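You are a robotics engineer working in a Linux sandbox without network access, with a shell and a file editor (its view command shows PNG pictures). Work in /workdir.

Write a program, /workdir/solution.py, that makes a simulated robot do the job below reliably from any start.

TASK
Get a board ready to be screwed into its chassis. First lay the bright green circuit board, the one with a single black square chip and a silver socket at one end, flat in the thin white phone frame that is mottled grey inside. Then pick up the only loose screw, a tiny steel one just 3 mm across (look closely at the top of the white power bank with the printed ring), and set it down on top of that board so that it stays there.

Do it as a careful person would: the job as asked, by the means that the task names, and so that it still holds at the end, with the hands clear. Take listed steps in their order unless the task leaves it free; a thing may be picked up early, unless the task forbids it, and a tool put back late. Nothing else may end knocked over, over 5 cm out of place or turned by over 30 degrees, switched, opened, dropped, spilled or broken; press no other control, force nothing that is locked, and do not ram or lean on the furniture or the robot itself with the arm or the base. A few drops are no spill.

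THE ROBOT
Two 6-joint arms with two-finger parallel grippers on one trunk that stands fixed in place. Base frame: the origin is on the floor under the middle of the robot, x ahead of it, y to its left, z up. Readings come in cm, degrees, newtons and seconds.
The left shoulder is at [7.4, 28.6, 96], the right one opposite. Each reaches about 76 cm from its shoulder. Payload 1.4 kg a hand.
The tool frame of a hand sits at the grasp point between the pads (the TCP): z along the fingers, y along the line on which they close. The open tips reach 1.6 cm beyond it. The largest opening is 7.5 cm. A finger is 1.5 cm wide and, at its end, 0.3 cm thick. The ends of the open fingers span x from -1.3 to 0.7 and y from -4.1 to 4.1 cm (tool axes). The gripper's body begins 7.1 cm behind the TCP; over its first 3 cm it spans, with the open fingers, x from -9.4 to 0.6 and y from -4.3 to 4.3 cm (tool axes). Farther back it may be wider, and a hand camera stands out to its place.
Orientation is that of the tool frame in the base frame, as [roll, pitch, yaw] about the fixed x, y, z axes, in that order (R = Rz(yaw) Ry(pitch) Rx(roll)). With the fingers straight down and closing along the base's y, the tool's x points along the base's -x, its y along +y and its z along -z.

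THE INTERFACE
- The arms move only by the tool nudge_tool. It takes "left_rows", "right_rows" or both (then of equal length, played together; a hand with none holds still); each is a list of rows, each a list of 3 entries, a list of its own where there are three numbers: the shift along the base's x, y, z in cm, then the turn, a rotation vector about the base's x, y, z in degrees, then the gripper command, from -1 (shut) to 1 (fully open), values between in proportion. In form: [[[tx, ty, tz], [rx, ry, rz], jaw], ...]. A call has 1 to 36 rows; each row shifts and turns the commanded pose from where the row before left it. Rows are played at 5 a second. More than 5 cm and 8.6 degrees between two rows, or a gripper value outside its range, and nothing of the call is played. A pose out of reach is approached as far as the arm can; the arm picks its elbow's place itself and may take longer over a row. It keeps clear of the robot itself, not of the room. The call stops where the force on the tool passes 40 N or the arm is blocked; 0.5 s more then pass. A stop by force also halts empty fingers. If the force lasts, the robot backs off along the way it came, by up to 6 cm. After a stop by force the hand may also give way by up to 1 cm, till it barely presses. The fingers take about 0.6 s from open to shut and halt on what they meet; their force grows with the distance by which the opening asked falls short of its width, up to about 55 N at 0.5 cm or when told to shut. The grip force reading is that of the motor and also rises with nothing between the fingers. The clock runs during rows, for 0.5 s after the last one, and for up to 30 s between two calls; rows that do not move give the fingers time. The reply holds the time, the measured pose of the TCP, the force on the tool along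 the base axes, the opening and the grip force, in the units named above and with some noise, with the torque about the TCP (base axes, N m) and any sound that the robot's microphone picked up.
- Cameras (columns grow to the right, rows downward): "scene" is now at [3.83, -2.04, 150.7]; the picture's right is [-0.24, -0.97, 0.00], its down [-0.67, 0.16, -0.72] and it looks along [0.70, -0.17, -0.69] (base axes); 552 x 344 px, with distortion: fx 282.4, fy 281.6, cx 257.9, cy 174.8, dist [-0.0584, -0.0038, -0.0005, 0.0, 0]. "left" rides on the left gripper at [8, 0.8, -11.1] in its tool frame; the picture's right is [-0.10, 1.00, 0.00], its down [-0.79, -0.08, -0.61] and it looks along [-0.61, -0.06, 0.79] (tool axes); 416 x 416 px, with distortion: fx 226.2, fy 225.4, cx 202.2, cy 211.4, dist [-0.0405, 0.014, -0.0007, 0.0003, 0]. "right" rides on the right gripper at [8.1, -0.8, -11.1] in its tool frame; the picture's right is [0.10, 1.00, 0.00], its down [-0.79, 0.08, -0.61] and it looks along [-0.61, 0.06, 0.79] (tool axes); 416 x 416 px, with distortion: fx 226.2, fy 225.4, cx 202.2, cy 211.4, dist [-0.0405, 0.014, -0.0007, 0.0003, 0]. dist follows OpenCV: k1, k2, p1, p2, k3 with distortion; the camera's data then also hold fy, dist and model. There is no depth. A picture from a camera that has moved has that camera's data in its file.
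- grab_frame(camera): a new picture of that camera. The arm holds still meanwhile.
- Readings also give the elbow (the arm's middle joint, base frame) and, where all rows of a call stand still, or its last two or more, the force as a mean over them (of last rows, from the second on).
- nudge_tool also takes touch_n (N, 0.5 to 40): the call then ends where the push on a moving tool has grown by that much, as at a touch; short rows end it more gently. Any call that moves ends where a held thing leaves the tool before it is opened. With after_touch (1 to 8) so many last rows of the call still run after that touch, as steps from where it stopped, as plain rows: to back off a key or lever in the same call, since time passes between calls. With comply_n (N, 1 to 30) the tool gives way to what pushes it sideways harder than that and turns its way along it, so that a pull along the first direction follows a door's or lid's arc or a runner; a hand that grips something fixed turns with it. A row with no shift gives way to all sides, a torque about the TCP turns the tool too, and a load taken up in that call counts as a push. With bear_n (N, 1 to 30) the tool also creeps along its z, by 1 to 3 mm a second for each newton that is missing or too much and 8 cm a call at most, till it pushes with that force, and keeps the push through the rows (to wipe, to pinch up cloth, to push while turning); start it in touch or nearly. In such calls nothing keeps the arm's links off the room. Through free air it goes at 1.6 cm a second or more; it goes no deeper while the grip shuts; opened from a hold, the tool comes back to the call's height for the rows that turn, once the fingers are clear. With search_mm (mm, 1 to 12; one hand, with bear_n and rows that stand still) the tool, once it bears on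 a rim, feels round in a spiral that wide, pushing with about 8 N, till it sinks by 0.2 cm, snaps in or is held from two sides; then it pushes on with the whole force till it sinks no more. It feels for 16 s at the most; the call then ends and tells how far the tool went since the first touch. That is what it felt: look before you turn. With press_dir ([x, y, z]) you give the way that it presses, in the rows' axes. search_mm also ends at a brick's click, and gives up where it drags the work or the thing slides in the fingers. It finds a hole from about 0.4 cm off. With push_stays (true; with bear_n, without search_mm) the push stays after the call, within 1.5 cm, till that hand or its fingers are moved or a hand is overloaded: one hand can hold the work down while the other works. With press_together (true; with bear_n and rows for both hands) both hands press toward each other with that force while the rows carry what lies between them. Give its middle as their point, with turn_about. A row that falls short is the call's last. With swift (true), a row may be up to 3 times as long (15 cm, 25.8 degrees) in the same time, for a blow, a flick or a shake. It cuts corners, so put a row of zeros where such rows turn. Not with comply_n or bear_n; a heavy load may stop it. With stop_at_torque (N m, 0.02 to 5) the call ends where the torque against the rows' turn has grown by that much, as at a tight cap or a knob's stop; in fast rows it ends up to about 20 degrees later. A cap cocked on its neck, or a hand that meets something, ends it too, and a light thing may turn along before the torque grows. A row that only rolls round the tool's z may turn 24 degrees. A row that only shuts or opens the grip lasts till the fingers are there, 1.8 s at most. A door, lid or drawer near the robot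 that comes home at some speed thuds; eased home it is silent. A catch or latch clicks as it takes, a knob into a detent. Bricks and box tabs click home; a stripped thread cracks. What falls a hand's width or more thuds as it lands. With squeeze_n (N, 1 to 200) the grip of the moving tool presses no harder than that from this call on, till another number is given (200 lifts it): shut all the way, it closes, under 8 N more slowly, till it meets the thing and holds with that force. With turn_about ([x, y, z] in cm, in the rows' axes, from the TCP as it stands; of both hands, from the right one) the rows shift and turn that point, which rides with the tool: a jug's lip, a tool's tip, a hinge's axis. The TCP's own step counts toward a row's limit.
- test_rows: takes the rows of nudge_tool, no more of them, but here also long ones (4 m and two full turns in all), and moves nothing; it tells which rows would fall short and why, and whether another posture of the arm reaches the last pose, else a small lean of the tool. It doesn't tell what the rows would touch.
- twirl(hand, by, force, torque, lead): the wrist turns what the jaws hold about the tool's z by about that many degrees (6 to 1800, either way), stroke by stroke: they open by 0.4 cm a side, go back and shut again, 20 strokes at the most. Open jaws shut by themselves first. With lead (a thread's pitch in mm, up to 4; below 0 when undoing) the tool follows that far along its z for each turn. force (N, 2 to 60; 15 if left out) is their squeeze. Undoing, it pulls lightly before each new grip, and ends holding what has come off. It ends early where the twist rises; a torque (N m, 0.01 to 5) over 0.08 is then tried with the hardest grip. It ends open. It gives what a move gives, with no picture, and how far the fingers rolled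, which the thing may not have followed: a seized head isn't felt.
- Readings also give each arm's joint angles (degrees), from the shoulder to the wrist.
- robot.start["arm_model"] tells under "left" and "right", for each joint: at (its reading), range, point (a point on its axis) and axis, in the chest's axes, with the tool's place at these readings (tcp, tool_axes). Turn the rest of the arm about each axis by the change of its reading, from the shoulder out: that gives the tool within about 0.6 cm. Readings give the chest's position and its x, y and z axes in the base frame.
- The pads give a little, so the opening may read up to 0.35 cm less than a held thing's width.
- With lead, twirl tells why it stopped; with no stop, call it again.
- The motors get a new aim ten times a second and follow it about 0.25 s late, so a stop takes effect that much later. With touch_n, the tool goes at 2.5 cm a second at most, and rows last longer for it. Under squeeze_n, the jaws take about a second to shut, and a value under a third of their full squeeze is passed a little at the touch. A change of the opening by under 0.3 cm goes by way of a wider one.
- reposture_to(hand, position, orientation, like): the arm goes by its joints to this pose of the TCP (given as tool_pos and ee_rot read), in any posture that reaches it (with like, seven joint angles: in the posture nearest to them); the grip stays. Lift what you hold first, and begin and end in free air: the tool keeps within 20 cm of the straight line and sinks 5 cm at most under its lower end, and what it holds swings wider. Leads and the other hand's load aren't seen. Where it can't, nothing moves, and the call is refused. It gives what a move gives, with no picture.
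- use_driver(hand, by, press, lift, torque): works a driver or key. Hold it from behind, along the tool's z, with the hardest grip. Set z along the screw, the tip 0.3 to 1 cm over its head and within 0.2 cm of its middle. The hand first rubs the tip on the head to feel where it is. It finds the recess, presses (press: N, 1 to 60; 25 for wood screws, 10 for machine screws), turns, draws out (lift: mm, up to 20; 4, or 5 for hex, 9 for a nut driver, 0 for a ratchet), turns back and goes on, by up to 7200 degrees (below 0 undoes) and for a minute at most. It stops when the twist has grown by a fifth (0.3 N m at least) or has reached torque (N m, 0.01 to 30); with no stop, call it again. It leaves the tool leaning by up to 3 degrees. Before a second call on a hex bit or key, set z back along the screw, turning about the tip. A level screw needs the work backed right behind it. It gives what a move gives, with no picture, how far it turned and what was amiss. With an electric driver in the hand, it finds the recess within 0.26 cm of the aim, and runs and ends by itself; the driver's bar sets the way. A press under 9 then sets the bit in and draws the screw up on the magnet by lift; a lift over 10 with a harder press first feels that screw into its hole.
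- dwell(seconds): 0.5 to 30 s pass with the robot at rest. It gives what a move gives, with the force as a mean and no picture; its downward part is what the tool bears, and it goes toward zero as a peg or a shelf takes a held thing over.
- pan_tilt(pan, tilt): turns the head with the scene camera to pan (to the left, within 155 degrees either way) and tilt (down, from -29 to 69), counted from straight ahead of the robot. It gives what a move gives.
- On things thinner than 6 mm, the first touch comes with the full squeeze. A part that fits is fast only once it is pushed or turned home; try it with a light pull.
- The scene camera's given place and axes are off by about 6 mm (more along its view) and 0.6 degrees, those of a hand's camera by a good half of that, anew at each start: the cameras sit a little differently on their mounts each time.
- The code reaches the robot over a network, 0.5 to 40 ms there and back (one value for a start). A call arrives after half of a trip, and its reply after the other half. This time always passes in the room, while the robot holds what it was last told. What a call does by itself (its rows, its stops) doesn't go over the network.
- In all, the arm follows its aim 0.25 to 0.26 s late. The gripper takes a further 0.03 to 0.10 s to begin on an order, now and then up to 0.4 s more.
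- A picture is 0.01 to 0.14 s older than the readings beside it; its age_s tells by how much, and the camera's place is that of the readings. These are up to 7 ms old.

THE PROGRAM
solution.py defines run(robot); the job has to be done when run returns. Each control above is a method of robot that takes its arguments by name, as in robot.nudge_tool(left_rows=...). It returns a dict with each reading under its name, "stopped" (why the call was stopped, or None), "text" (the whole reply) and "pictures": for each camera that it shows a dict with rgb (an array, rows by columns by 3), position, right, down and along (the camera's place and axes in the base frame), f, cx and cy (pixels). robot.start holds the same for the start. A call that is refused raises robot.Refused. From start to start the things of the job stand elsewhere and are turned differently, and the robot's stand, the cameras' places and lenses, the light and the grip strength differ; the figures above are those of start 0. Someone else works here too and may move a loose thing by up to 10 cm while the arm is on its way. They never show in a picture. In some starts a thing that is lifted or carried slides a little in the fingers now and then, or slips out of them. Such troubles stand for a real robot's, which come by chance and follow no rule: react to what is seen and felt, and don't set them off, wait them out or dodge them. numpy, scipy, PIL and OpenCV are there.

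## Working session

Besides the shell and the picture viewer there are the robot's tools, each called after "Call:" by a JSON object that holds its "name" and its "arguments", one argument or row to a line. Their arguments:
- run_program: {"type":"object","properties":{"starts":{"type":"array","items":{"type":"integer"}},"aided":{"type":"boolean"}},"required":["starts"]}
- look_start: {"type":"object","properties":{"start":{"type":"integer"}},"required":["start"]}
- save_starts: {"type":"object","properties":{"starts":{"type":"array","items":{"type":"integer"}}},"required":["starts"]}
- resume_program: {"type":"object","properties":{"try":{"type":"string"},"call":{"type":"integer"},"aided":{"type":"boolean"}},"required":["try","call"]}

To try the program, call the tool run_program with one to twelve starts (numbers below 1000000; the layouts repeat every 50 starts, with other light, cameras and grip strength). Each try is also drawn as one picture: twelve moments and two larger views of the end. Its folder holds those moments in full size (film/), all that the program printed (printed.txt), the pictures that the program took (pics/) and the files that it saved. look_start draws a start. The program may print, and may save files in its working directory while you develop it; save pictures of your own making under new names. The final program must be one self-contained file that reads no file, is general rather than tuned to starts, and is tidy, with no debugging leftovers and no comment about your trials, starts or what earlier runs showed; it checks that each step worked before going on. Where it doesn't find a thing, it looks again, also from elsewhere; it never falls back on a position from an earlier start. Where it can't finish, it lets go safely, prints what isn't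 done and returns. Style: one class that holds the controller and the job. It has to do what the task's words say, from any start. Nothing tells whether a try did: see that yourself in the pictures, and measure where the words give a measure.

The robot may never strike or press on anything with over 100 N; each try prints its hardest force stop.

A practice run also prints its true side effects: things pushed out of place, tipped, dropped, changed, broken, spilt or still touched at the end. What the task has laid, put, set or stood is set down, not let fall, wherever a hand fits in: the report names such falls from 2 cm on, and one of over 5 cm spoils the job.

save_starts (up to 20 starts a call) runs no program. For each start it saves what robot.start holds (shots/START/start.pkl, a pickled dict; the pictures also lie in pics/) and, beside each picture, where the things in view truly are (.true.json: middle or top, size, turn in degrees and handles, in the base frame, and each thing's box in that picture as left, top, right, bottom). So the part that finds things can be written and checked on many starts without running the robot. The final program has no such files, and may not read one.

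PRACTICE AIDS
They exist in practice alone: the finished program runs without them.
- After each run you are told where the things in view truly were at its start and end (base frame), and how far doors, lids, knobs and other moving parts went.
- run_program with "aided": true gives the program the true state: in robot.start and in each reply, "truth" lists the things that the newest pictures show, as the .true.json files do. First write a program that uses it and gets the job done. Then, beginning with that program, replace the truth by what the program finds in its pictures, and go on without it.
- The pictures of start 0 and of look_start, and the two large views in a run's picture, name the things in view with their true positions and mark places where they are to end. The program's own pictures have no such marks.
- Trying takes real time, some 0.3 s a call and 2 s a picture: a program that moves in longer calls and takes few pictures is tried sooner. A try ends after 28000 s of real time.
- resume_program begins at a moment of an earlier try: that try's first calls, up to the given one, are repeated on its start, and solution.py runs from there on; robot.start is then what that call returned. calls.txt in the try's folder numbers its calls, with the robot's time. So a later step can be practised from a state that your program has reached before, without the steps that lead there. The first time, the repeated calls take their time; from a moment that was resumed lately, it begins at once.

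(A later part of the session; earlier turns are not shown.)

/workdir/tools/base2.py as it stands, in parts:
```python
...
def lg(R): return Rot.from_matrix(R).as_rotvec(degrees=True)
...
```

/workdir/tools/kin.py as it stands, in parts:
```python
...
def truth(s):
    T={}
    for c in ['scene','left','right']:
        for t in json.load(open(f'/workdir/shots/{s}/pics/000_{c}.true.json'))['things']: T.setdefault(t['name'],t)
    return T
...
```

View /workdir/view/a.png

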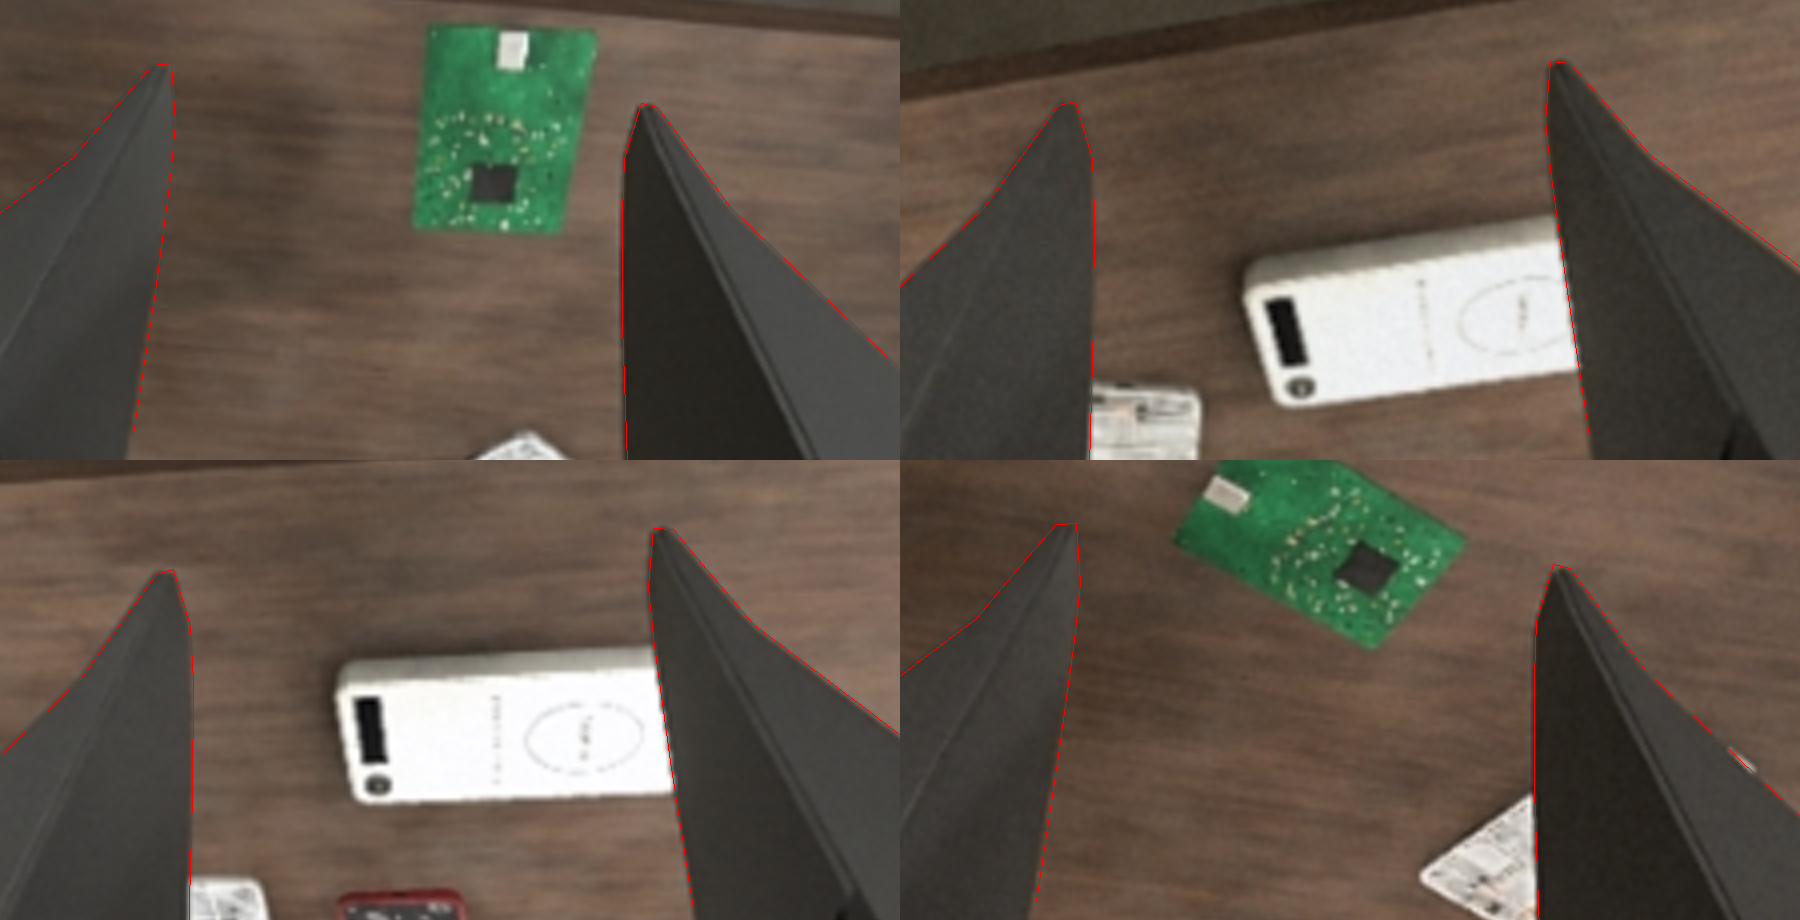

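```bash
cd /workdir; mkdir -p src; cat > src/a_head.py <<'E'
"""Lay the green board in the phone frame, then set the loose screw down on the board.

Lengths are in cm and angles in degrees. A pose is a 4 x 4 matrix in the base frame, and the
pose of a hand is taken midway between the ends of its fingers. The arms' readings are off by
some degrees, so every close look at a thing that lies flat also tells how the hand truly stands.
"""
import itertools
from types import SimpleNamespace

import cv2
import numpy as np
from scipy.ndimage import map_coordinates
from scipy.optimize import least_squares
from scipy.spatial.transform import Rotation

HANDS = ("left", "right")
JOINTS = [0, 1, 3, 4, 5, 6]
BENCH_HEIGHT = 76.0
TIP_BEYOND_TCP = 1.6
WIDEST_OPENING = 7.5

BOARD = SimpleNamespace(name="board", length=9.0, width=6.0, height=0.16, corner=0.4)
FRAME = SimpleNamespace(name="frame", length=14.8, width=7.2, height=0.6, corner=1.4)
BANK = SimpleNamespace(name="power bank", length=19.0, width=8.0, height=1.8, corner=1.4)

# Outline of a finger as its own hand's camera sees it; y counts from the finger's pad.
FINGER = np.array([
    [-3.41, 0.0, -4.19], [-2.24, 0.0, -2.30], [-1.13, 0.0, -0.80], [-0.46, 0.0, -0.15],
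    [0.64, 0.0, -0.16], [0.5, 0.35, 0.0], [0.5, 0.53, -1.02], [0.5, 0.82, -2.64],
    [0.5, 1.64, -4.62], [0.5, 2.36, -6.35]])


def pose(position=(0, 0, 0), turn=(0, 0, 0)):
    """The pose with this position and rotation vector."""
    matrix = np.eye(4)
    matrix[:3, :3] = cv2.Rodrigues(np.radians(np.asarray(turn, float)))[0]
    matrix[:3, 3] = position
    return matrix


def turn_of(matrix):
    return Rotation.from_matrix(matrix[:3, :3]).as_rotvec(degrees=True)


def yaw_of(matrix):
    return np.degrees(np.arctan2(matrix[1, 0], matrix[0, 0]))


def wrap(angle, period=360):
    return (angle + period / 2) % period - period / 2


def inverse(matrix):
    return np.linalg.inv(matrix)


def apply(matrix, points):
    return np.asarray(points, float) @ matrix[:3, :3].T + matrix[:3, 3]


def about(point, turn):
    """The motion that turns everything about this point."""
    return pose(point, turn) @ pose(-np.asarray(point, float))


def raised(matrix, height):
    return pose((0, 0, height)) @ matrix


def hand_pose(point, yaw=0.0, lean=0.0):
    """Fingers down on the point with the camera facing along yaw; lean swings the wrist back."""
    return pose(point, (0, 0, yaw)) @ pose(turn=(0, 180 - lean, 0))


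class Job:
    def __init__(self, robot):
        self.robot = robot
        self.state = robot.start
        self.arms = {hand: self.describe_arm(hand) for hand in HANDS}
        self.places = {}

E
cat > src/b_kin.py <<'E'
    # ------------------------------------------------------------------ kinematics

    def describe_arm(self, hand):
        start = self.robot.start
        model = start["arm_model"][hand]
        chest = np.array(start["chest position"])
        axes = np.array(model["axis"])[JOINTS]
        tool = pose(chest + model["tcp"], turn_of(np.array(model["tool_axes"]).T))
        return SimpleNamespace(
            at=np.array(model["at"])[JOINTS], range=np.array(model["range"])[JOINTS],
            points=np.array(model["point"])[JOINTS] + chest,
            axes=axes / np.linalg.norm(axes, axis=1, keepdims=True),
            tip=tool @ pose((0, 0, TIP_BEYOND_TCP)), aim=self.reading(hand), jaw=1.0,
            mount=inverse(self.reading(hand)) @ self.camera_pose(start["pictures"][hand]),
            mount_shift=np.zeros(3), tilt=np.zeros(3), sag=0.0, levelled=False)

    def reading(self, hand):
        turn = Rotation.from_euler("xyz", self.state[hand + "_ee_rot"], degrees=True)
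        tool = pose(self.state[hand + "_tool_pos"], turn.as_rotvec(degrees=True))
        return tool @ pose((0, 0, TIP_BEYOND_TCP))

    def as_true(self, hand, read):
        arm = self.arms[hand]
        return raised(about(read[:3, 3], arm.tilt) @ read, arm.sag)

    def as_read(self, hand, true):
        arm = self.arms[hand]
        return raised(about(true[:3, 3], -arm.tilt) @ true, -arm.sag)

    def where(self, hand):
        return self.as_true(hand, self.reading(hand))

    def forward(self, hand, angles):
        """The hand's pose at these joint angles, and its Jacobian."""
        arm = self.arms[hand]
        chain, axes, points = np.eye(4), [], []
        for axis, point, change in zip(arm.axes, arm.points, angles - arm.at):
            axes.append(chain[:3, :3] @ axis)
            points.append(apply(chain, point))
            chain = chain @ about(point, axis * change)
        tip = chain @ arm.tip
        return tip, np.vstack([np.cross(axes, tip[:3, 3] - np.array(points)).T, np.array(axes).T])

    def solve(self, hand, target, margin=1.0):
        """Joint angles for a pose that keep a margin from the stops and from a straight elbow."""
        arm = self.arms[hand]
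        low, high = arm.range[:, 0] + margin, arm.range[:, 1] - margin
        low[2] = 18 + 3 * margin
        offset = target[:2, 3] - arm.points[0, :2]
        bearing = np.degrees(np.arctan2(offset[1], offset[0]))
        roll = wrap(np.degrees(np.arctan2(-target[0, 1], target[1, 1])) - bearing)
        angles = np.array([bearing * arm.axes[0, 2], 45, 75, 50, 90, -roll * arm.axes[0, 2]])
        weight = np.array([1, 1, 1, 20, 20, 20.0])
        previous = np.inf
        for step in range(40):
            angles = np.clip(angles, low, high)
            tip, jacobian = self.forward(hand, angles)
            error = weight * np.r_[target[:3, 3] - tip[:3, 3], np.radians(turn_of(target @ inverse(tip)))]
            size = np.linalg.norm(error)
            if size < 0.01:
                return angles
            if step > 5 and size > 0.95 * previous:
                break
            previous, jacobian = size, jacobian * weight[:, None]
            change = np.degrees(np.linalg.solve(jacobian.T @ jacobian + 0.3 * np.eye(6), jacobian.T @ error))
            angles = angles + change * min(1, 30 / np.abs(change).max())
        return None

    def reaches(self, hand, target, margin=5.0, heights=(0, 4)):
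        return all(self.solve(hand, self.as_read(hand, raised(target, height)), margin) is not None
                   for height in heights)

    # ------------------------------------------------------------------ motion

    def play(self, hand, path, speed=15.0, rest=1, **options):
        """Lead the hand's aim through these poses (as read), at most at this speed in cm/s."""
        arm = self.arms[hand]
        rows = []
        for target in path:
            shift = (target - arm.aim) @ [0, 0, -TIP_BEYOND_TCP, 1]
            turn = turn_of(target @ inverse(arm.aim))
            count = int(np.ceil(max(5 * np.linalg.norm(shift) / speed, np.linalg.norm(turn) / 8, 1e-6)))
            rows += [[(shift[:3] / count).tolist(), (turn / count).tolist(), arm.jaw]] * count
            arm.aim = target
        rows += [[[0, 0, 0], [0, 0, 0], arm.jaw]] * rest
        for first in range(0, len(rows), 36):
            self.state = self.robot.nudge_tool(**{hand + "_rows": rows[first:first + 36]}, **options)
            if self.state["stopped"]:
                break
        lag = np.linalg.norm(arm.aim[:3, 3] - self.reading(hand)[:3, 3])
        if self.state["stopped"] or lag > 3.5:
            arm.aim = self.reading(hand)
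        return not self.state["stopped"]

    def set_jaw(self, hand, opening, **options):
        self.arms[hand].jaw = 2 * opening / WIDEST_OPENING - 1
        self.play(hand, [], rest=3, **options)

    def joint_angles(self, hand):
        return np.array(self.state[hand + "_joint angles"])[JOINTS]

    def travel(self, hand, target, speed=18.0):
        """Go to a pose in free air by way of the joints, never sinking below the straight line."""
        goal = self.as_read(hand, target)
        end = self.solve(hand, goal)
        if end is None:
            return False
        for _ in range(3):
            begin, height = self.joint_angles(hand), self.reading(hand)[2, 3]
            count = int(np.abs(end - begin).max() / 5) + 1
            path = []
            for share in np.arange(1, count) / count:
                waypoint = self.forward(hand, begin + share * (end - begin))[0]
                path.append(raised(waypoint, max(0, height + share * (goal[2, 3] - height) - waypoint[2, 3])))
            self.play(hand, path + [goal], speed)
            here = self.reading(hand)
            if np.linalg.norm((goal - here)[:3, 3]) < 1.5 and np.linalg.norm(turn_of(goal @ inverse(here))) < 4:
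                return True
            self.arms[hand].aim = here
        return False

    def settle(self, hand, target, tolerance=0.15, shake=1.0):
        """Come to rest right on a pose close by. A fading wiggle frees the joints from their friction."""
        arm = self.arms[hand]
        goal = self.as_read(hand, target)
        aim = goal
        for _ in range(4):
            angles = self.solve(hand, aim)
            if angles is None:
                return False
            swing = shake * np.array([0.5, 1.3, -1.1, 0.7, 0.6, 0.7])
            wiggle = [self.forward(hand, angles + swing * (-1) ** k * (1 - k / 8))[0] for k in range(8)]
            self.play(hand, [aim] + wiggle + [aim], speed=10)
            here = self.reading(hand)
            shift, turn = (goal - here)[:3, 3], turn_of(goal @ inverse(here))
            if np.linalg.norm(shift * [1, 1, 0.5]) < tolerance and np.linalg.norm(turn) < 4 * tolerance:
                break
            aim = pose(0.7 * shift) @ about(aim[:3, 3], 0.7 * turn) @ arm.aim
        return True

E
cat > src/c_vis.py <<'E'
    # ------------------------------------------------------------------ pictures

    @staticmethod
    def camera_pose(picture):
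        axes = np.array([picture["right"], picture["down"], picture["along"]]).T
        return pose(picture["position"], turn_of(axes))

    @staticmethod
    def project(view, points):
        local = apply(inverse(view.camera), points)
        x, y = (local[..., i] / np.maximum(local[..., 2], 1e-3) for i in (0, 1))
        x, y = np.clip(x, -1.6, 1.6), np.clip(y, -1.6, 1.6)
        lens, r2 = view.lens, x * x + y * y
        k1, k2, p1, p2, k3 = lens["dist"]
        radial = 1 + r2 * (k1 + r2 * (k2 + r2 * k3))
        return np.stack([lens["cx"] + lens["f"] * (x * radial + 2 * p1 * x * y + p2 * (r2 + 2 * x * x)),
                         lens["cy"] + lens["fy"] * (y * radial + p1 * (r2 + 2 * y * y) + 2 * p2 * x * y)], -1)

    @staticmethod
    def sample(image, pixels):
        return map_coordinates(image, [pixels[..., 1], pixels[..., 0]], order=1)

    def view_of(self, camera, picture):
        """A picture with its camera's true pose and the pixels that the hand itself leaves free."""
        rgb = picture["rgb"].astype(np.float32)
        view = SimpleNamespace(name=camera, lens=picture, rgb=rgb, camera=self.camera_pose(picture),
                               free=np.ones(rgb.shape[:2], np.float32))
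        view.pivot = view.camera[:3, 3]
        if camera in HANDS:
            arm = self.arms[camera]
            view.hand = self.as_true(camera, view.camera @ inverse(arm.mount))
            view.camera = view.hand @ pose(arm.mount_shift) @ arm.mount
            view.pivot = view.hand[:3, 3]
            for finger in self.finger_outlines(camera):
                self.hide(view, apply(view.hand, finger), 2)
            rack = [[0.6, y, z] for z, ys in ((-6.3, (-7, 0, 7)), (-11, (7, 0, -7))) for y in ys]
            self.hide(view, apply(view.hand, rack), 2)
        return view

    def look(self, camera):
        return self.view_of(camera, self.robot.grab_frame(camera=camera)["pictures"][camera])

    def hide(self, view, polygon, margin):
        pixels = [np.round(self.project(view, polygon)).astype(np.int32)]
        cv2.fillPoly(view.free, pixels, 0)
        cv2.polylines(view.free, pixels, True, 0, 2 * margin + 1)

    def finger_outlines(self, hand):
        finger = FINGER + [0, self.state[hand + "_opening"] / 2, 0]
        return finger, finger * [1, -1, 1]

    def find_edges(self, view, points, directions, strength, reach):
        """Across each point of an outline, the subpixel place where strength(profile) peaks."""
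        pixels = self.project(view, points)
        along = self.project(view, points + 0.01 * directions) - pixels
        normals = along[:, ::-1] * [1, -1] / (np.linalg.norm(along, axis=1, keepdims=True) + 1e-12)
        steps = np.arange(-reach - 1, reach + 1.01, 0.25)
        lines = pixels[:, None] + normals[:, None] * steps[:, None]
        profile = np.stack([self.sample(view.rgb[..., i], lines) for i in range(3)], -1)
        jump = strength(profile[:, :-8], profile[:, 8:], np.stack([lines[:, :-8], lines[:, 8:]]))
        steps = steps[4:-4]
        peak = jump.max(1)
        weight = np.clip(jump - peak[:, None] / 2, 0, None) * (np.abs(steps - steps[jump.argmax(1), None]) < 2.5)
        offsets = (weight * steps).sum(1) / (weight.sum(1) + 1e-9)
        return pixels + normals * offsets[:, None], normals, peak

    def calibrate_mount(self, hand, picture):
        """Find how the camera sits on the hand from where it sees the open fingers."""
        arm = self.arms[hand]
        points, directions = [], []
        for finger in self.finger_outlines(hand):
            for a, b in zip(finger[:-1], finger[1:]):
                for share in np.arange(0.1, 1, 0.2):
                    points.append(a + share * (b - a))
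                    directions.append(b - a)
        points, directions = np.array(points), np.array(directions)
        view = SimpleNamespace(lens=picture, rgb=cv2.GaussianBlur(picture["rgb"].astype(np.float32), (0, 0), 0.7))

        def contrast(inner, outer, _):
            change = inner - outer
            return np.hypot(change.mean(-1), 2.5 * (change[..., 0] - change[..., 2]))

        def misses(shift):
            view.camera = pose(shift) @ arm.mount
            return ((self.project(view, points) - edges) * normals).sum(1)[peak > 14]

        best = np.inf
        for across in ((0, 0, 0), (0.4, 0, 0.3), (-0.4, 0, -0.3), (0, 0.4, 0), (0, -0.4, 0)):
            shift = np.array(across, float)
            for reach in (8, 5, 3, 3):
                view.camera = pose(shift) @ arm.mount
                edges, normals, peak = self.find_edges(view, points, directions, contrast, reach)
                shift = least_squares(lambda s: np.r_[misses(s), s], shift, loss="cauchy", f_scale=0.5).x
            cost = -np.exp(-misses(shift) ** 2).sum()
            if cost < best:
                best, arm.mount_shift = cost, shift

    @staticmethod
    def rim_of(thing, height=0.0):
        corners = np.array([[1, 1], [-1, 1], [-1, -1], [1, -1]]) * [thing.length / 2, thing.width / 2]
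        return np.c_[corners, np.full(4, height)]

    @staticmethod
    def greenness(rgb):
        return rgb[..., 1] - (rgb[..., 0] + rgb[..., 2]) / 2

    def fit_outline(self, view, thing, guess, slack=(2.0, 0.5), reaches=(8, 4, 2, 2)):
        """Fit a thing's pose to its outline; slack is how far its tilt and height may differ from the guess."""
        corners = self.rim_of(thing)
        points, directions = [], []
        for a, b in zip(corners, np.roll(corners, -1, 0)):
            length = np.linalg.norm(b - a)
            for distance in np.linspace(thing.corner, length - thing.corner, 24):
                points.append(a + (b - a) * distance / length)
                directions.append((b - a) / length)
        points, directions = np.array(points), np.array(directions)

        def step_out(outer, inner, lines):
            if thing is BOARD:
                jump = (self.greenness(inner) - self.greenness(outer)) / (0.15 * inner[..., 1] + 6)
            else:
                jump = (inner[..., 2] - outer[..., 2]) / (0.3 * outer[..., 2] + 6)
            return np.where((self.sample(view.free, lines) > 0.99).all(0), jump, 0)

        def moved(change):
            return pose(change[3:]) @ about(view.pivot, change[:3]) @ guess

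        def misses(change):
            return ((self.project(view, apply(moved(change), points)) - edges) * normals).sum(1)

        change = np.zeros(6)
        for reach in reaches:
            eye = apply(inverse(moved(change)), view.camera[:3, 3])
            faces_camera = np.cross(eye - points, directions)[:, 2] > 0
            points[:, 2] = np.where(faces_camera, 0, thing.height)
            edges, normals, peak = self.find_edges(view, apply(moved(change), points),
                                                   directions @ moved(change)[:3, :3].T, step_out, reach)
            found = peak > 1
            if found.sum() < 12:
                return None
            prior = 0.8 / np.array([slack[0], slack[0], 60, 30, 30, slack[1]])
            fit = least_squares(lambda c: np.r_[misses(c)[found], c * prior], change,
                                loss="soft_l1" if reach > 2 else "cauchy", f_scale=0.5)
            change = fit.x
        visible = self.sample(cv2.erode(view.free, np.ones((5, 5))),
                              self.project(view, apply(moved(change), points))) > 0.99
        good = found & visible & (np.abs(misses(change)) < 1.0)
        return SimpleNamespace(pose=moved(change), support=good.sum() / max(visible.sum(), 1), seen=good.mean(),
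                               sides=good.reshape(4, -1).sum(1), edges=edges[good],
                               strain=np.abs(change[[0, 1, 5]] / [slack[0], slack[0], slack[1]]).max())

    def guess_places(self, view, thing, centre, radius, base, count=4):
        """The likeliest poses of a thing, from a picture redrawn as seen from straight above."""
        cell = 0.35
        steps = np.arange(-radius - thing.length / 2, radius + thing.length / 2, cell)
        x, y = np.meshgrid(centre[0] + steps, centre[1] + steps)
        pixels = self.project(view, np.stack([x, y, np.full_like(x, base + thing.height / 2)], -1))
        known = self.sample(view.free, pixels) > 0.99
        if known.sum() < 100:
            return []
        rgb = np.stack([self.sample(view.rgb[..., i], pixels) for i in range(3)], -1)
        alike = np.clip((rgb[..., 1] - rgb[..., ::2].max(-1)) / (0.12 * rgb[..., 1] + 3), 0, 1)
        if thing is not BOARD:
            wood = np.percentile(rgb[..., 2][known], 35)
            pale = np.clip((rgb.min(-1) / (wood + 1) - 1.25) / 0.6, 0, 1)
            alike = np.maximum(pale, alike) if thing is FRAME else pale
        evidence = np.where(known, alike - 0.5, 0).astype(np.float32)
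        span = np.arange(-int(thing.length * 0.6 / cell) - 3, int(thing.length * 0.6 / cell) + 4) * cell
        u, v = np.meshgrid(span, span)
        yaws, scores = np.arange(0, 180, 6), []
        for yaw in np.radians(yaws):
            outside = np.maximum(np.abs(u * np.cos(yaw) + v * np.sin(yaw)) - thing.length / 2,
                                 np.abs(v * np.cos(yaw) - u * np.sin(yaw)) - thing.width / 2)
            inner, ring = outside < -0.2, (outside > 0.3) & (outside < 1.5)
            kernel = (inner / inner.sum() - ring / ring.sum()).astype(np.float32)
            scores.append(cv2.filter2D(evidence, -1, kernel, borderType=cv2.BORDER_CONSTANT))
        score, yaw = np.max(scores, 0), yaws[np.argmax(scores, 0)]
        score[np.hypot(x - centre[0], y - centre[1]) > radius] = 0
        guesses = []
        while len(guesses) < count and score.max() > 0.3:
            best = np.unravel_index(score.argmax(), score.shape)
            guesses.append((score[best], pose((x[best], y[best], base), (0, 0, yaw[best]))))
            score[np.hypot(x - x[best], y - y[best]) < 4] = 0
        return guesses

E
cat > /tmp/t1.py <<'E'
import sys,time; sys.path.insert(0,'/workdir/tools')
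from kin import start,truth
exec(''.join(open(f'/workdir/src/{n}.py').read() for n in ('a_head','b_kin','c_vis')))
np.set_printoptions(precision=2,suppress=True,linewidth=200)
for s in range(0,40,3):
    st=start(s); T=truth(s); j=Job(SimpleNamespace(start=st))
    t0=time.time()
    for h in HANDS: j.calibrate_mount(h,st['pictures'][h])
    print(s,[j.arms[h].mount_shift for h in HANDS],'%.1f'%(time.time()-t0),[np.abs(j.solve(h,j.reading(h))-j.joint_angles(h)).max().round(2) for h in HANDS])
    v=j.view_of('scene',st['pictures']['scene'])
    for th,n in ((BOARD,'charging board'),(FRAME,'white phone frame'),(BANK,'wireless power bank')):
        out=''
        for sc,g in j.guess_places(v,th,(52,-4),42,76):
            f=j.fit_outline(v,th,g,(0.5,0.7),(3,2,2))
            d=np.linalg.norm((f.pose if f else g)[:2,3]-T[n]['centre'][:2])
            out+=' | %.2f d%.1f'%(sc,d)+(' y%.0f su%.2f st%.1f'%(wrap(yaw_of(f.pose)-T[n]['yaw']+90*(th is BANK),180),f.support,f.strain) if f else '')
        print('   ',th.name[:5],out)
E
python3 /tmp/t1.py
```

```text
0 [array([ 0.01, -0.18, -0.  ]), array([-0.21,  0.11,  0.11])] 0.2 [np.float64(0.05), np.float64(0.08)]
    board  | 0.97 d0.4 y-0 su0.94 st0.2 | 0.39 d3.0 y0 su0.39 st0.2 | 0.37 d1.9 y-1 su0.44 st0.2
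    frame  | 0.93 d0.2 y1 su1.00 st0.6 | 0.61 d26.9 | 0.61 d22.6 y-47 su0.25 st0.0 | 0.59 d26.8 y42 su0.64 st7.0
    power  | 0.77 d42.3 y-45 su0.81 st28.1 | 0.61 d48.0 y-0 su0.46 st2.0 | 0.58 d33.9 y-40 su0.70 st17.1 | 0.53 d43.3 y-0 su0.38 st2.9
3 [array([-0.27, -0.16,  0.15]), array([-0.12, -0.02, -0.21])] 0.1 [np.float64(0.1), np.float64(0.06)]
    board  | 0.87 d1.2 y-0 su0.61 st0.3 | 0.36 d32.6 | 0.36 d3.1 y-1 su0.43 st0.5
    frame  | 0.94 d1.0 y0 su1.00 st0.7 | 0.58 d3.3 y0 su0.38 st0.1 | 0.58 d28.3 y45 su0.71 st26.0 | 0.56 d38.5 y-63 su0.51 st11.2
    power  | 0.73 d21.7 | 0.64 d49.4 y1 su0.52 st1.6 | 0.61 d24.0 y63 su0.70 st17.7 | 0.51 d65.1 y-76 su0.45 st25.2
6 [array([-0.16,  0.38, -0.21]), array([-0.05, -0.09, -0.31])] 0.2 [np.float64(0.04), np.float64(0.12)]
    board  | 0.92 d0.3 y-0 su0.93 st0.4 | 0.37 d1.5 y-0 su0.42 st0.2 | 0.36 d3.5 y-0 su0.38 st0.0
    frame  | 0.85 d1.4 y-0 su1.00 st3.3 | 0.65 d19.8 | 0.65 d19.4 | 0.53 d5.3 y0 su0.45 st3.5
    power  | 0.79 d34.4 y-20 su0.71 st15.1 | 0.59 d56.5 y0 su0.55 st2.7 | 0.57 d23.8 y-18 su0.79 st38.3 | 0.54 d44.9
9 [array([-0.07, -0.19, -0.5 ]), array([ 0.71,  0.21, -0.43])] 0.2 [np.float64(0.06), np.float64(0.04)]
    board  | 0.94 d0.4 y-0 su0.73 st0.6 | 0.36 d3.5 y0 su0.25 st0.2 | 0.34 d1.6 y-1 su0.39 st0.4
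    frame  | 0.87 d0.8 y1 su0.99 st0.3 | 0.58 d7.0 y0 su0.36 st0.2 | 0.58 d30.2 y-67 su0.95 st11.1 | 0.56 d28.2 y-67 su0.73 st16.7
    power  | 0.90 d0.5 y0 su0.98 st2.5 | 0.70 d34.1 y67 su0.76 st16.1 | 0.62 d31.5 y67 su0.68 st16.4 | 0.59 d5.3 y0 su0.42 st2.4
12 [array([ 0.26,  0.06, -0.01]), array([-0.07,  0.22,  0.46])] 0.1 [np.float64(0.1), np.float64(0.03)]
    board  | 0.95 d1.5 y-1 su0.93 st2.0 | 0.40 d1.8 y-1 su0.38 st0.3 | 0.34 d3.0 y-1 su0.45 st0.4
    frame  | 0.91 d1.5 y-0 su1.00 st2.3 | 0.63 d15.3 | 0.63 d17.9 | 0.58 d2.7 y-0 su0.46 st2.3
    power  | 0.80 d40.4 y43 su0.72 st16.6 | 0.53 d36.4 y1 su0.34 st3.4 | 0.53 d59.5 y-2 su0.31 st21.4 | 0.51 d41.7 y-1 su0.42 st3.3
15 [array([-0.1 , -0.15,  0.22]), array([ 0.3 ,  0.01, -0.08])] 0.1 [np.float64(0.13), np.float64(0.17)]
    board  | 0.91 d0.4 y-1 su0.75 st0.1 | 0.38 d2.9 y-1 su0.36 st0.2 | 0.33 d4.4
    frame  | 0.93 d0.7 y0 su1.00 st1.8 | 0.58 d30.1 y9 su0.56 st9.1 | 0.54 d19.5 | 0.54 d23.5 y-72 su0.55 st8.6
    power  | 0.77 d32.3 y-9 su0.71 st18.9 | 0.67 d30.9 y-9 su0.66 st19.1 | 0.66 d63.8 y1 su0.54 st26.6 | 0.58 d39.4 y0 su0.53 st3.5
18 [array([-0.05, -0.01,  0.06]), array([-0.11,  0.19,  0.38])] 0.1 [np.float64(0.06), np.float64(0.03)]
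    board  | 0.94 d0.6 y0 su0.79 st0.4 | 0.34 d7.9 y2 su0.12 st0.2 | 0.34 d2.8 y-0 su0.31 st0.2
    frame  | 0.80 d1.8 y0 su0.72 st7.2 | 0.64 d6.6 y1 su0.40 st5.1 | 0.62 d33.2 y-87 su0.58 st5.2 | 0.58 d20.9
    power  | 0.64 d24.5 y86 su0.43 st7.3 | 0.62 d61.4 y-6 su0.67 st24.7 | 0.53 d45.0 | 0.52 d22.5 y86 su0.34 st7.3
21 [array([ 0.2 , -0.07, -0.69]), array([-0.02, -0.56,  0.1 ])] 0.1 [np.float64(0.02), np.float64(0.08)]
    board  | 0.97 d0.3 y-1 su0.93 st1.4 | 0.37 d1.3 y-0 su0.23 st1.0 | 0.35 d3.3 y-1 su0.38 st1.6
    frame  | 0.89 d0.9 y-0 su0.84 st5.9 | 0.65 d19.3 y-0 su0.96 st13.5 | 0.62 d36.5 y-88 su0.41 st0.1 | 0.57 d13.3
    power  | 0.88 d0.4 y-0 su0.98 st3.7 | 0.68 d18.1 y-0 su0.59 st23.4 | 0.68 d23.7 y-0 su0.67 st22.4 | 0.62 d5.1 y0 su0.51 st3.0
24 [array([ 0.14, -0.16, -0.33]), array([ 0.3 , -0.28,  0.06])] 0.2 [np.float64(0.14), np.float64(0.08)]
    board  | 0.96 d0.4 y-0 su0.93 st0.3 | 0.39 d3.3 y-1 su0.38 st0.2 | 0.36 d6.2 y1 su0.17 st0.0 | 0.32 d49.7
    frame  | 0.93 d0.7 y-0 su1.00 st1.3 | 0.61 d26.1 | 0.60 d21.5 y77 su0.21 st0.0 | 0.60 d30.5 y-20 su0.51 st15.5
    power  | 0.79 d34.8 y24 su0.74 st21.1 | 0.75 d2.1 y-1 su0.68 st4.8 | 0.71 d36.2 y24 su0.74 st21.1 | 0.62 d62.4 y-2 su0.50 st23.5
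27 [array([-0.36, -0.07,  0.56]), array([-0.48, -0.17,  0.65])] 0.2 [np.float64(0.1), np.float64(0.09)]
    board  | 0.98 d1.3 y-1 su0.94 st0.2 | 0.37 d4.3 y-1 su0.40 st0.1 | 0.36 d2.4 y-1 su0.30 st0.1
    frame  | 0.95 d1.5 y0 su1.00 st4.1 | 0.61 d15.6 | 0.59 d11.8 | 0.56 d5.1 y0 su0.41 st1.2
    power  | 0.74 d23.9 | 0.60 d56.1 y-0 su0.56 st0.1 | 0.51 d26.1 y80 su0.69 st11.1 | 0.51 d44.3 y-0 su0.38 st0.0
30 [array([-0.26,  0.56, -0.14]), array([-0.16, -0.12,  0.04])] 0.2 [np.float64(0.06), np.float64(0.07)]
    board  | 0.97 d0.3 y-1 su0.94 st1.2 | 0.40 d4.1 y-1 su0.29 st0.5 | 0.36 d2.9 y-1 su0.36 st0.9
    frame  | 0.92 d0.4 y-0 su1.00 st4.1 | 0.61 d23.4 | 0.61 d20.5 | 0.60 d35.0 y5 su0.71 st8.8
    power  | 0.79 d20.3 | 0.55 d22.7 y-83 su0.70 st11.3 | 0.53 d57.3 y0 su0.38 st24.5 | 0.53 d65.0 y-0 su0.36 st24.6
33 [array([ 0.39,  0.11, -0.16]), array([-0.64,  0.08, -0.27])] 0.2 [np.float64(0.1), np.float64(0.18)]
    board  | 0.97 d1.1 y0 su0.94 st0.2 | 0.37 d1.9 y0 su0.48 st0.2 | 0.35 d3.2 y-0 su0.36 st0.1
    frame  | 0.93 d0.4 y0 su1.00 st2.0 | 0.61 d19.9 | 0.58 d4.4 y0 su0.36 st2.5 | 0.58 d15.8
    power  | 0.78 d23.5 y-68 su0.70 st14.3 | 0.65 d72.3 y-1 su0.45 st23.2 | 0.60 d23.3 y-68 su0.72 st14.4 | 0.54 d58.0 y0 su0.38 st24.0
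36 [array([-0.51, -0.05,  0.64]), array([-0.09, -0.01, -0.11])] 0.2 [np.float64(0.12), np.float64(0.09)]
    board  | 0.96 d1.3 y-0 su0.95 st1.6 | 0.37 d4.5 | 0.33 d3.4 y-1 su0.38 st0.3
    frame  | 0.96 d1.2 y-0 su1.00 st4.1 | 0.59 d23.4 y-7 su0.55 st9.7 | 0.58 d17.3 | 0.58 d13.2
    power  | 0.75 d30.9 y65 su0.69 st14.0 | 0.67 d1.0 y-1 su0.81 st1.5 | 0.59 d55.6 y-0 su0.51 st0.1 | 0.54 d33.9 y65 su0.69 st14.0
39 [array([ 0.37, -0.07, -0.62]), array([ 0.34, -0.37,  0.25])] 0.1 [np.float64(0.06), np.float64(0.1)]
    board  | 0.95 d1.1 y-1 su0.93 st0.3 | 0.38 d2.3 y-1 su0.39 st0.3 | 0.33 d5.2
    frame  | 0.71 d1.0 y0 su0.82 st0.2 | 0.64 d3.1 y0 su0.61 st0.2 | 0.59 d16.9 | 0.55 d20.6
    power  | 0.59 d52.5 y1 su0.34 st2.9 | 0.57 d20.7 y-4 su0.67 st19.6 | 0.55 d23.6 y-3 su0.52 st21.5 | 0.54 d42.5 y-0 su0.40 st1.6
```

```bash
cd /workdir; cat > src/d_find.py <<'E'
    # ------------------------------------------------------------------ finding things

    def survey(self, pan=-4, tilt=54):
        """Note where the head camera sees the three things; returns the names of those seen."""
        self.state = self.robot.pan_tilt(pan=pan, tilt=tilt)
        view = self.look("scene")
        seen = set()
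        for thing in (BANK, FRAME, BOARD):
            for score, guess in self.guess_places(view, thing, (52, -4), 42, BENCH_HEIGHT):
                view.pivot = guess[:3, 3]
                fit = self.fit_outline(view, thing, guess, (0.3, 0.3), (3, 2, 2))
                if score > 0.65 and fit and fit.support > 0.55 and fit.strain < 8:
                    self.places[thing.name] = pose(guess[:3, 3], (0, 0, yaw_of(fit.pose)))
                    seen.add(thing.name)
                    if thing is BANK:
                        self.hide(view, apply(guess, self.rim_of(thing, 1.0)), 0)
                    break
        return seen

    def spot(self, view, thing, base=BENCH_HEIGHT, radius=13.0):
        """Find a flat-lying thing in a hand's picture, and learn from it how the hand truly stands."""
        arm = self.arms[view.name]
        last = self.places[thing.name]
        last = raised(last, base - last[2, 3])
        slack = (1.5, 0.4) if arm.levelled else (5.0, 1.0)
        guesses = [last] + [guess for _, guess in self.guess_places(view, thing, last[:2, 3], radius, base, 2)]
        fits = [self.fit_outline(view, thing, guess, slack, reaches)
                for guess in guesses for reaches in ((5, 3, 2, 2), (14, 9, 5, 3, 2))]
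        fits = [fit for fit in fits
                if fit and fit.support > 0.7 and fit.seen > 0.35 and fit.strain < 4 and (fit.sides > 4).sum() >= 3]
        if not fits:
            return None
        fit = max(fits, key=lambda f: f.seen + f.support - 0.03 * f.strain)
        normal = fit.pose[:3, 2]
        tilt = np.degrees(np.cross(normal, [0, 0, 1]))
        levelling = about(view.pivot, tilt)
        sag = base - (levelling @ fit.pose)[2, 3]
        levelling = raised(levelling, sag)
        arm.tilt, arm.sag, arm.levelled = arm.tilt + tilt, arm.sag + sag, True
        view.camera, view.hand = levelling @ view.camera, levelling @ view.hand
        place = levelling @ fit.pose
        yaw = yaw_of(last) + wrap(yaw_of(place) - yaw_of(last), 180)
        self.places[thing.name] = pose(place[:3, 3], (0, 0, yaw))
        return fit

E
cat > src/dev.py <<'E'

import pickle
np.set_printoptions(precision=2,suppress=True,linewidth=200)
class Dev(Job):
    log=[]
    def say(s,h,tag=''):
        L=s.state; a=s.arms[h]; r=s.reading(h); w=s.where(h)
        print(tag,h[0],'true',w[:3,3],'lag',(r-a.aim)[:3,3],np.round(turn_of(r@inverse(a.aim)),1),'F',L.get(h+'_mean force',L[h+'_ft_force']),'op',L[h+'_opening'],L[h+'_finger_force'],L['stopped'] or '',L['clock'])
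    def look(s,c):
        r=s.robot.grab_frame(camera=c); s.truth={t['name']:t for t in r.get('truth',[])}
        import copy
        s.log.append(dict(cam=c,pic=r['pictures'][c],state={k:v for k,v in s.state.items() if k not in('pictures','text')},truth=s.truth,arms={h:vars(copy.deepcopy(a)) for h,a in s.arms.items()},places=dict(s.places)))
        return s.view_of(c,r['pictures'][c])
    def spot(s,view,thing,*a,**k):
        f=super().spot(view,thing,*a,**k); p=s.places[thing.name]; a=s.arms[view.name]
        print('  spot#%d'%(len(s.log)-1),thing.name,p[:3,3],'%.1f'%yaw_of(p),'tilt',a.tilt[:2],'sag %.2f'%a.sag,'su %.2f seen %.2f st %.1f'%(f.support,f.seen,f.strain) if f else 'NONE')
        return f
    def tell(s,*names):
        for n,t in s.truth.items():
            if any(x in n for x in names): print('  TRUE',n,t['centre'],t.get('yaw'),'tilt',t.get('tilt'),t.get('size'),t.get('foot_top_z'))
    def dump(s): pickle.dump(s.log,open('log.pkl','wb'))
    def begin(s):
        for h in HANDS: s.calibrate_mount(h,s.robot.start['pictures'][h])
        for h,y in (('left',38),('right',-42)): print(s.travel(h,hand_pose((27,y,93),0)))
        print(s.survey(),{k:(v[:3,3],yaw_of(v)) for k,v in s.places.items()})
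E
cat > build.sh <<'E'
#!/bin/bash
cd /workdir; cat src/a_head.py src/b_kin.py src/c_vis.py src/d_find.py $(ls src/e_*.py 2>/dev/null) "$@" > solution.py; python3 -m py_compile solution.py
E
chmod +x build.sh
cat > /tmp/x.py <<'E'
def run(robot):
    j=Dev(robot); h='right'
    try: exp(j,h)
    finally: j.dump()
def exp(j,h):
    j.begin(); LEAN=18
    def goal(name,z):
        p=j.places[name]; return hand_pose(p[:3,3]+[0,0,z],wrap(yaw_of(p)-15,180)+15,LEAN)
    j.travel(h,goal('board',9)); j.spot(j.look(h),BOARD)
    j.travel(h,goal('board',5)); j.spot(j.look(h),BOARD)
    j.travel(h,goal('board',2)); j.spot(j.look(h),BOARD)
    j.settle(h,goal('board',1)); j.say(h,'settled'); j.spot(j.look(h),BOARD)
    j.settle(h,goal('board',1)); j.say(h,'settled')
    for z in (0.3,-0.3,-0.8,-1.3):
        j.play(h,[j.as_read(h,goal('board',z))],5,rest=2); j.say(h,'z%.1f'%z)
    j.spot(j.look(h),BOARD); print(turn_of(j.where(h)@inverse(goal('board',0))))
    j.set_jaw(h,0,squeeze_n=15); j.say(h,'shut'); j.look(h); j.tell('board')
    j.play(h,[j.as_read(h,goal('board',5))],5,rest=2); j.say(h,'up'); v=j.look(h); j.tell('board')
    f=j.fit_outline(v,BOARD,raised(j.places['board'],v.hand[2,3]-76),(5,1)); print(f.pose[:3,3],turn_of(f.pose),f.support,f.seen); held=inverse(v.hand)@f.pose; print('held',held[:3,3])
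    def look():
        v=j.look(h); j.hide(v,apply(v.hand@held,j.rim_of(BOARD)),3); j.spot(v,FRAME); j.tell('board')
    j.travel(h,goal('frame',6)); look()
    j.settle(h,goal('frame',2.5)); look()
    j.settle(h,goal('frame',1.6)); look()
    for z in (0.6,0,-0.6):
        j.play(h,[j.as_read(h,goal('frame',z))],5,rest=2); j.say(h,'z%.1f'%z)
    look()
    j.set_jaw(h,6.6); j.say(h,'open'); j.look(h); j.tell('board','frame')
    j.play(h,[j.as_read(h,goal('frame',6))],5,rest=2); j.say(h,'up'); j.set_jaw(h,7.5); v=j.look(h); j.tell('board','frame'); j.spot(v,FRAME); j.spot(v,BOARD,76.6)
    b=j.places['power bank'][:3,3]
    for d in ([-3,-5,7],[-1.5,-6,4],[-1.5,2,4]):
        print(j.travel(h,hand_pose(b+d,35,20))); j.spot(j.look(h),BANK); j.tell('screw')
E
./build.sh src/dev.py /tmp/x.py
```

```text
(no output)
```

Call:
{"name": "run_program", "arguments": {
  "starts": [5],
  "aided": true
}}

```text
start 5: the program ran to its end; ended at 49 s after 40 calls; force stops 0; side effects: none; picture: runs/006_start5/film.png
truly, at the start (base frame, cm): charging board middle [49.2, -19.9, 76.3], turned 150.0 degrees; white phone frame middle [56.6, -4.7, 76.3], turned -165.0 degrees; wireless power bank middle [47.9, 15.0, 76.9], turned 0.0 degrees; power bank button middle [50.4, 6.9, 77.9], slid to -0.0 (shut 0.0, open 0.2); red opened phone middle [68.5, 7.0, 76.4], turned -90.0 degrees
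truly, at the end (base frame, cm): charging board middle [55.9, -9.1, 76.8], turned -175.0 degrees; white phone frame middle [56.6, -4.5, 76.3], turned -166.0 degrees; power bank button middle [50.4, 6.9, 77.9], slid to -0.0 (shut 0.0, open 0.2); wireless power bank middle [47.9, 15.0, 76.9], turned 0.0 degrees; red opened phone middle [68.5, 7.0, 76.4], turned -90.0 degrees; gold back cover middle [83.0, 15.5, 76.3], turned -4.0 degrees; hot plate power button middle [84.3, 4.8, 79.1], slid to -0.0 (shut 0.0, open 0.2); hot plate dial middle [83.5, -7.8, 78.8], turned to -50.0 degrees (shut -50.0, open 50.0); screen hot plate middle [90.0, -2.0, 79.6], turned -90.0 degrees
truly, parts that move: power bank button slides from 0 (shut) to 2 (open) mm: -0 at the start, -0 to -0 on the way, -0 at the end; hot plate dial turns from -50 (shut) to 50 (open) degrees: -50 at the start, -50 to -50 on the way, -50 at the end; charger lid turns from 0 (shut) to 105 (open) degrees: -0 at the start, -0 to -0 on the way, -0 at the end; hot plate power button slides from 0 (shut) to 2 (open) mm: -0 at the start, -0 to -0 on the way, -0 at the end
lt 1 [9.0, 6.0, 0.6] [76.0, 76.7]
up r true [ 48.85 -20.06  80.1 ] lag [-0.38 -0.26 -0.9 ] [-0.7  1.1  0.2] F [-1.05, -0.64, -2.5] op 5.94 9.4  30.8
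  TRUE charging board [48.5, -20.1, 80.1] 150.0 tilt 1 [9.0, 6.0, 0.6] [79.7, 80.5]
[ 48.52 -19.92  79.92] [  0.7    1.13 151.98] 0.704225352112676 0.5208333333333334
held [0.42 0.   0.07]
  spot#8 frame [56.74 -4.   76.  ] 16.4 tilt [-1.08 -0.05] sag -0.01 su 1.00 seen 0.47 st 0.1
  TRUE charging board [48.5, -20.1, 80.1] 150.0 tilt 1 [9.0, 6.0, 0.6] [79.7, 80.5]
  spot#9 frame [56.74 -4.   76.  ] 16.5 tilt [-1.08 -0.03] sag -0.01 su 1.00 seen 0.47 st 0.0
  TRUE charging board [48.5, -20.1, 80.1] 150.0 tilt 1 [9.0, 6.0, 0.6] [79.7, 80.5]
  spot#10 frame [56.74 -4.01 76.  ] 16.5 tilt [-1.12 -0.07] sag -0.01 su 1.00 seen 0.47 st 0.0
  TRUE charging board [48.5, -20.1, 80.1] 150.0 tilt 1 [9.0, 6.0, 0.6] [79.7, 80.5]
z0.6 r true [56.2  -6.1  77.15] lag [0. 0. 0.] [ 0. -0. -0.] F [-4.9, -1.4, -1.0] op 4.86 0.1 stopped in row 18 (right hand): the held thing left the tool; the commanded pose is now the measured one 35.6
z0.0 r true [57.28 -3.91 77.38] lag [0.54 0.1  1.38] [ 0.5 -1.3 -0.4] F [-2.38, -1.53, 1.52] op 0.86 0.0  38.3
z-0.6 r true [57.33 -3.9  77.25] lag [0.59 0.11 1.85] [ 0.4 -1.3 -0.4] F [0.53, -0.24, 2.37] op 0.0 39.9  39.4
  spot#11 frame [56.74 -4.01 76.  ] 16.5 tilt [-1.12 -0.07] sag -0.01 NONE
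  TRUE charging board [55.3, -5.9, 76.9] -172.0 tilt 0 [9.0, 6.0, 0.6] [76.6, 77.2]
open r true [57.35 -3.87 77.24] lag [0.61 0.14 1.84] [ 0.6 -1.5 -0.4] F [-3.07, -1.8, 2.55] op 6.59 0.1  41.6
  TRUE charging board [56.0, -9.0, 76.9] -175.0 tilt 0 [9.0, 6.0, 0.6] [76.6, 77.3]
  TRUE white phone frame [56.6, -4.5, 76.3] -166.0 tilt 0 [14.8, 7.2, 0.6] [76.0, 76.6]
up r true [56.54 -4.27 77.88] lag [0. 0. 0.] [-0.  0.  0.] F [-0.4, -0.6, -1.3] op 6.59 0.1  42.9
  TRUE charging board [55.9, -9.1, 76.8] -175.0 tilt 9 [9.0, 6.0, 0.6] [76.0, 77.7]
  TRUE white phone frame [56.6, -4.5, 76.3] -166.0 tilt 0 [14.8, 7.2, 0.6] [76.0, 76.6]
  spot#13 frame [56.82 -4.   76.  ] 16.3 tilt [-1.65  0.1 ] sag -0.58 su 0.81 seen 0.76 st 1.4
  spot#13 board [ 49.23 -19.81  76.  ] 151.9 tilt [-1.65  0.1 ] sag -0.58 NONE
True
  spot#14 power bank [47.88 15.98 76.  ] 92.0 tilt [-1.62  0.2 ] sag -0.31 su 0.99 seen 0.90 st 0.7
True
  spot#15 power bank [47.98 16.03 76.  ] 91.8 tilt [-1.62  0.51] sag -0.34 su 0.98 seen 0.82 st 0.2
False
  spot#16 power bank [47.95 15.94 76.  ] 91.8 tilt [-1.59  0.47] sag -0.29 su 0.98 seen 0.82 st 0.1
```

```bash
cd /workdir; head -22 runs/006_start5/printed.txt; cat > tools/lg.py <<'E'
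import sys,pickle,cv2,numpy as np
# lg.py run scale cols idx[,idx..] [x0,y0,x1,y1]
L=pickle.load(open(f'/workdir/runs/{sys.argv[1]}/log.pkl','rb')); sc=float(sys.argv[2]); cols=int(sys.argv[3]); ims=[]
for i in map(int,sys.argv[4].split(',')):
    im=L[i]['pic']['rgb'][...,::-1]
    if len(sys.argv)>5:
        x0,y0,x1,y1=map(int,sys.argv[5].split(',')); im=im[y0:y1,x0:x1]
    im=cv2.resize(im,None,fx=sc,fy=sc,interpolation=cv2.INTER_CUBIC); cv2.putText(im,'#%d'%i,(3,14),0,0.5,(0,255,255),1); ims.append(im)
h=max(i.shape[0] for i in ims); w=max(i.shape[1] for i in ims); rows=(len(ims)+cols-1)//cols
M=np.zeros((rows*h,cols*w,3),np.uint8)
for k,i in enumerate(ims): M[k//cols*h:k//cols*h+i.shape[0],k%cols*w:k%cols*w+i.shape[1]]=i
cv2.imwrite('/workdir/view/a.png',M)
E
python3 tools/lg.py 006_start5 1.2 4 5,6,7,8,11,13,14,15 40,30,376,300
```

```text
True
True
{'power bank', 'board', 'frame'} {'power bank': (array([48.8 , 15.55, 76.  ]), np.float64(89.79561817492942)), 'frame': (array([57.55, -4.05, 76.  ]), np.float64(14.171564216780157)), 'board': (array([ 49.95, -19.  ,  76.  ]), np.float64(149.7205109769534))}
  spot#1 board [ 49.28 -19.74  76.  ] 151.9 tilt [-1.02 -0.31] sag -0.08 su 0.94 seen 0.94 st 0.2
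  spot#2 board [ 49.27 -19.93  76.  ] 151.8 tilt [-1.11 -0.19] sag -0.07 su 0.92 seen 0.92 st 0.1
  spot#3 board [ 49.25 -19.9   76.  ] 151.8 tilt [-1.13 -0.16] sag -0.08 su 0.85 seen 0.85 st 0.0
settled r true [ 49.29 -19.82  76.91] lag [ 0.04  0.08 -0.09] [ 0.1 -0.   0.1] F [3.3, 1.5, -0.3] op 7.49 0.0  15.7
  spot#4 board [ 49.24 -19.86  76.  ] 151.8 tilt [-1.11 -0.03] sag -0.10 su 0.80 seen 0.80 st 0.1
settled r true [ 49.26 -19.92  76.92] lag [-0.16 -0.05 -0.21] [-0.1  0.3  0.2] F [0.3, -0.2, -0.7] op 7.49 0.1  21.4
z0.3 r true [ 49.55 -19.8   76.88] lag [0.31 0.06 0.58] [ 0.2 -0.8  0.2] F [0.4, 0.06, 1.84] op 7.49 0.0  22.5
z-0.3 r true [ 49.56 -19.84  76.24] lag [0.32 0.02 0.54] [ 0.1 -0.7  0.2] F [0.08, 0.41, 1.77] op 7.49 0.0  23.7
z-0.8 r true [ 49.56 -19.83  76.12] lag [0.32 0.03 0.92] [ 0.1 -0.7  0.2] F [0.07, 0.3, 4.48] op 7.49 0.1  24.8
z-1.3 r true [ 49.56 -19.8   76.09] lag [0.32 0.06 1.39] [ 0.1 -0.7  0.2] F [-1.05, 0.04, 6.54] op 7.49 0.1  25.9
  spot#5 board [ 49.23 -19.81  76.  ] 151.9 tilt [-0.96 -0.05] sag -0.01 su 0.76 seen 0.76 st 0.2
[ 0.3  -0.73  0.17]
shut r true [ 49.97 -19.78  76.22] lag [0.73 0.07 1.43] [-0.1 -1.7  0.2] F [-2.01, -0.63, 5.16] op 5.94 9.5  28.4
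  TRUE charging board [49.7, -19.8, 76.3] 150.0 tilt 1 [9.0, 6.0, 0.6] [76.0, 76.7]
up r true [ 48.85 -20.06  80.1 ] lag [-0.38 -0.26 -0.9 ] [-0.7  1.1  0.2] F [-1.05, -0.64, -2.5] op 5.94 9.4  30.8
  TRUE charging board [48.5, -20.1, 80.1] 150.0 tilt 1 [9.0, 6.0, 0.6] [79.7, 80.5]
[ 48.52 -19.92  79.92] [  0.7    1.13 151.98] 0.704225352112676 0.5208333333333334
held [0.42 0.   0.07]
  spot#8 frame [56.74 -4.   76.  ] 16.4 tilt [-1.08 -0.05] sag -0.01 su 1.00 seen 0.47 st 0.1
```

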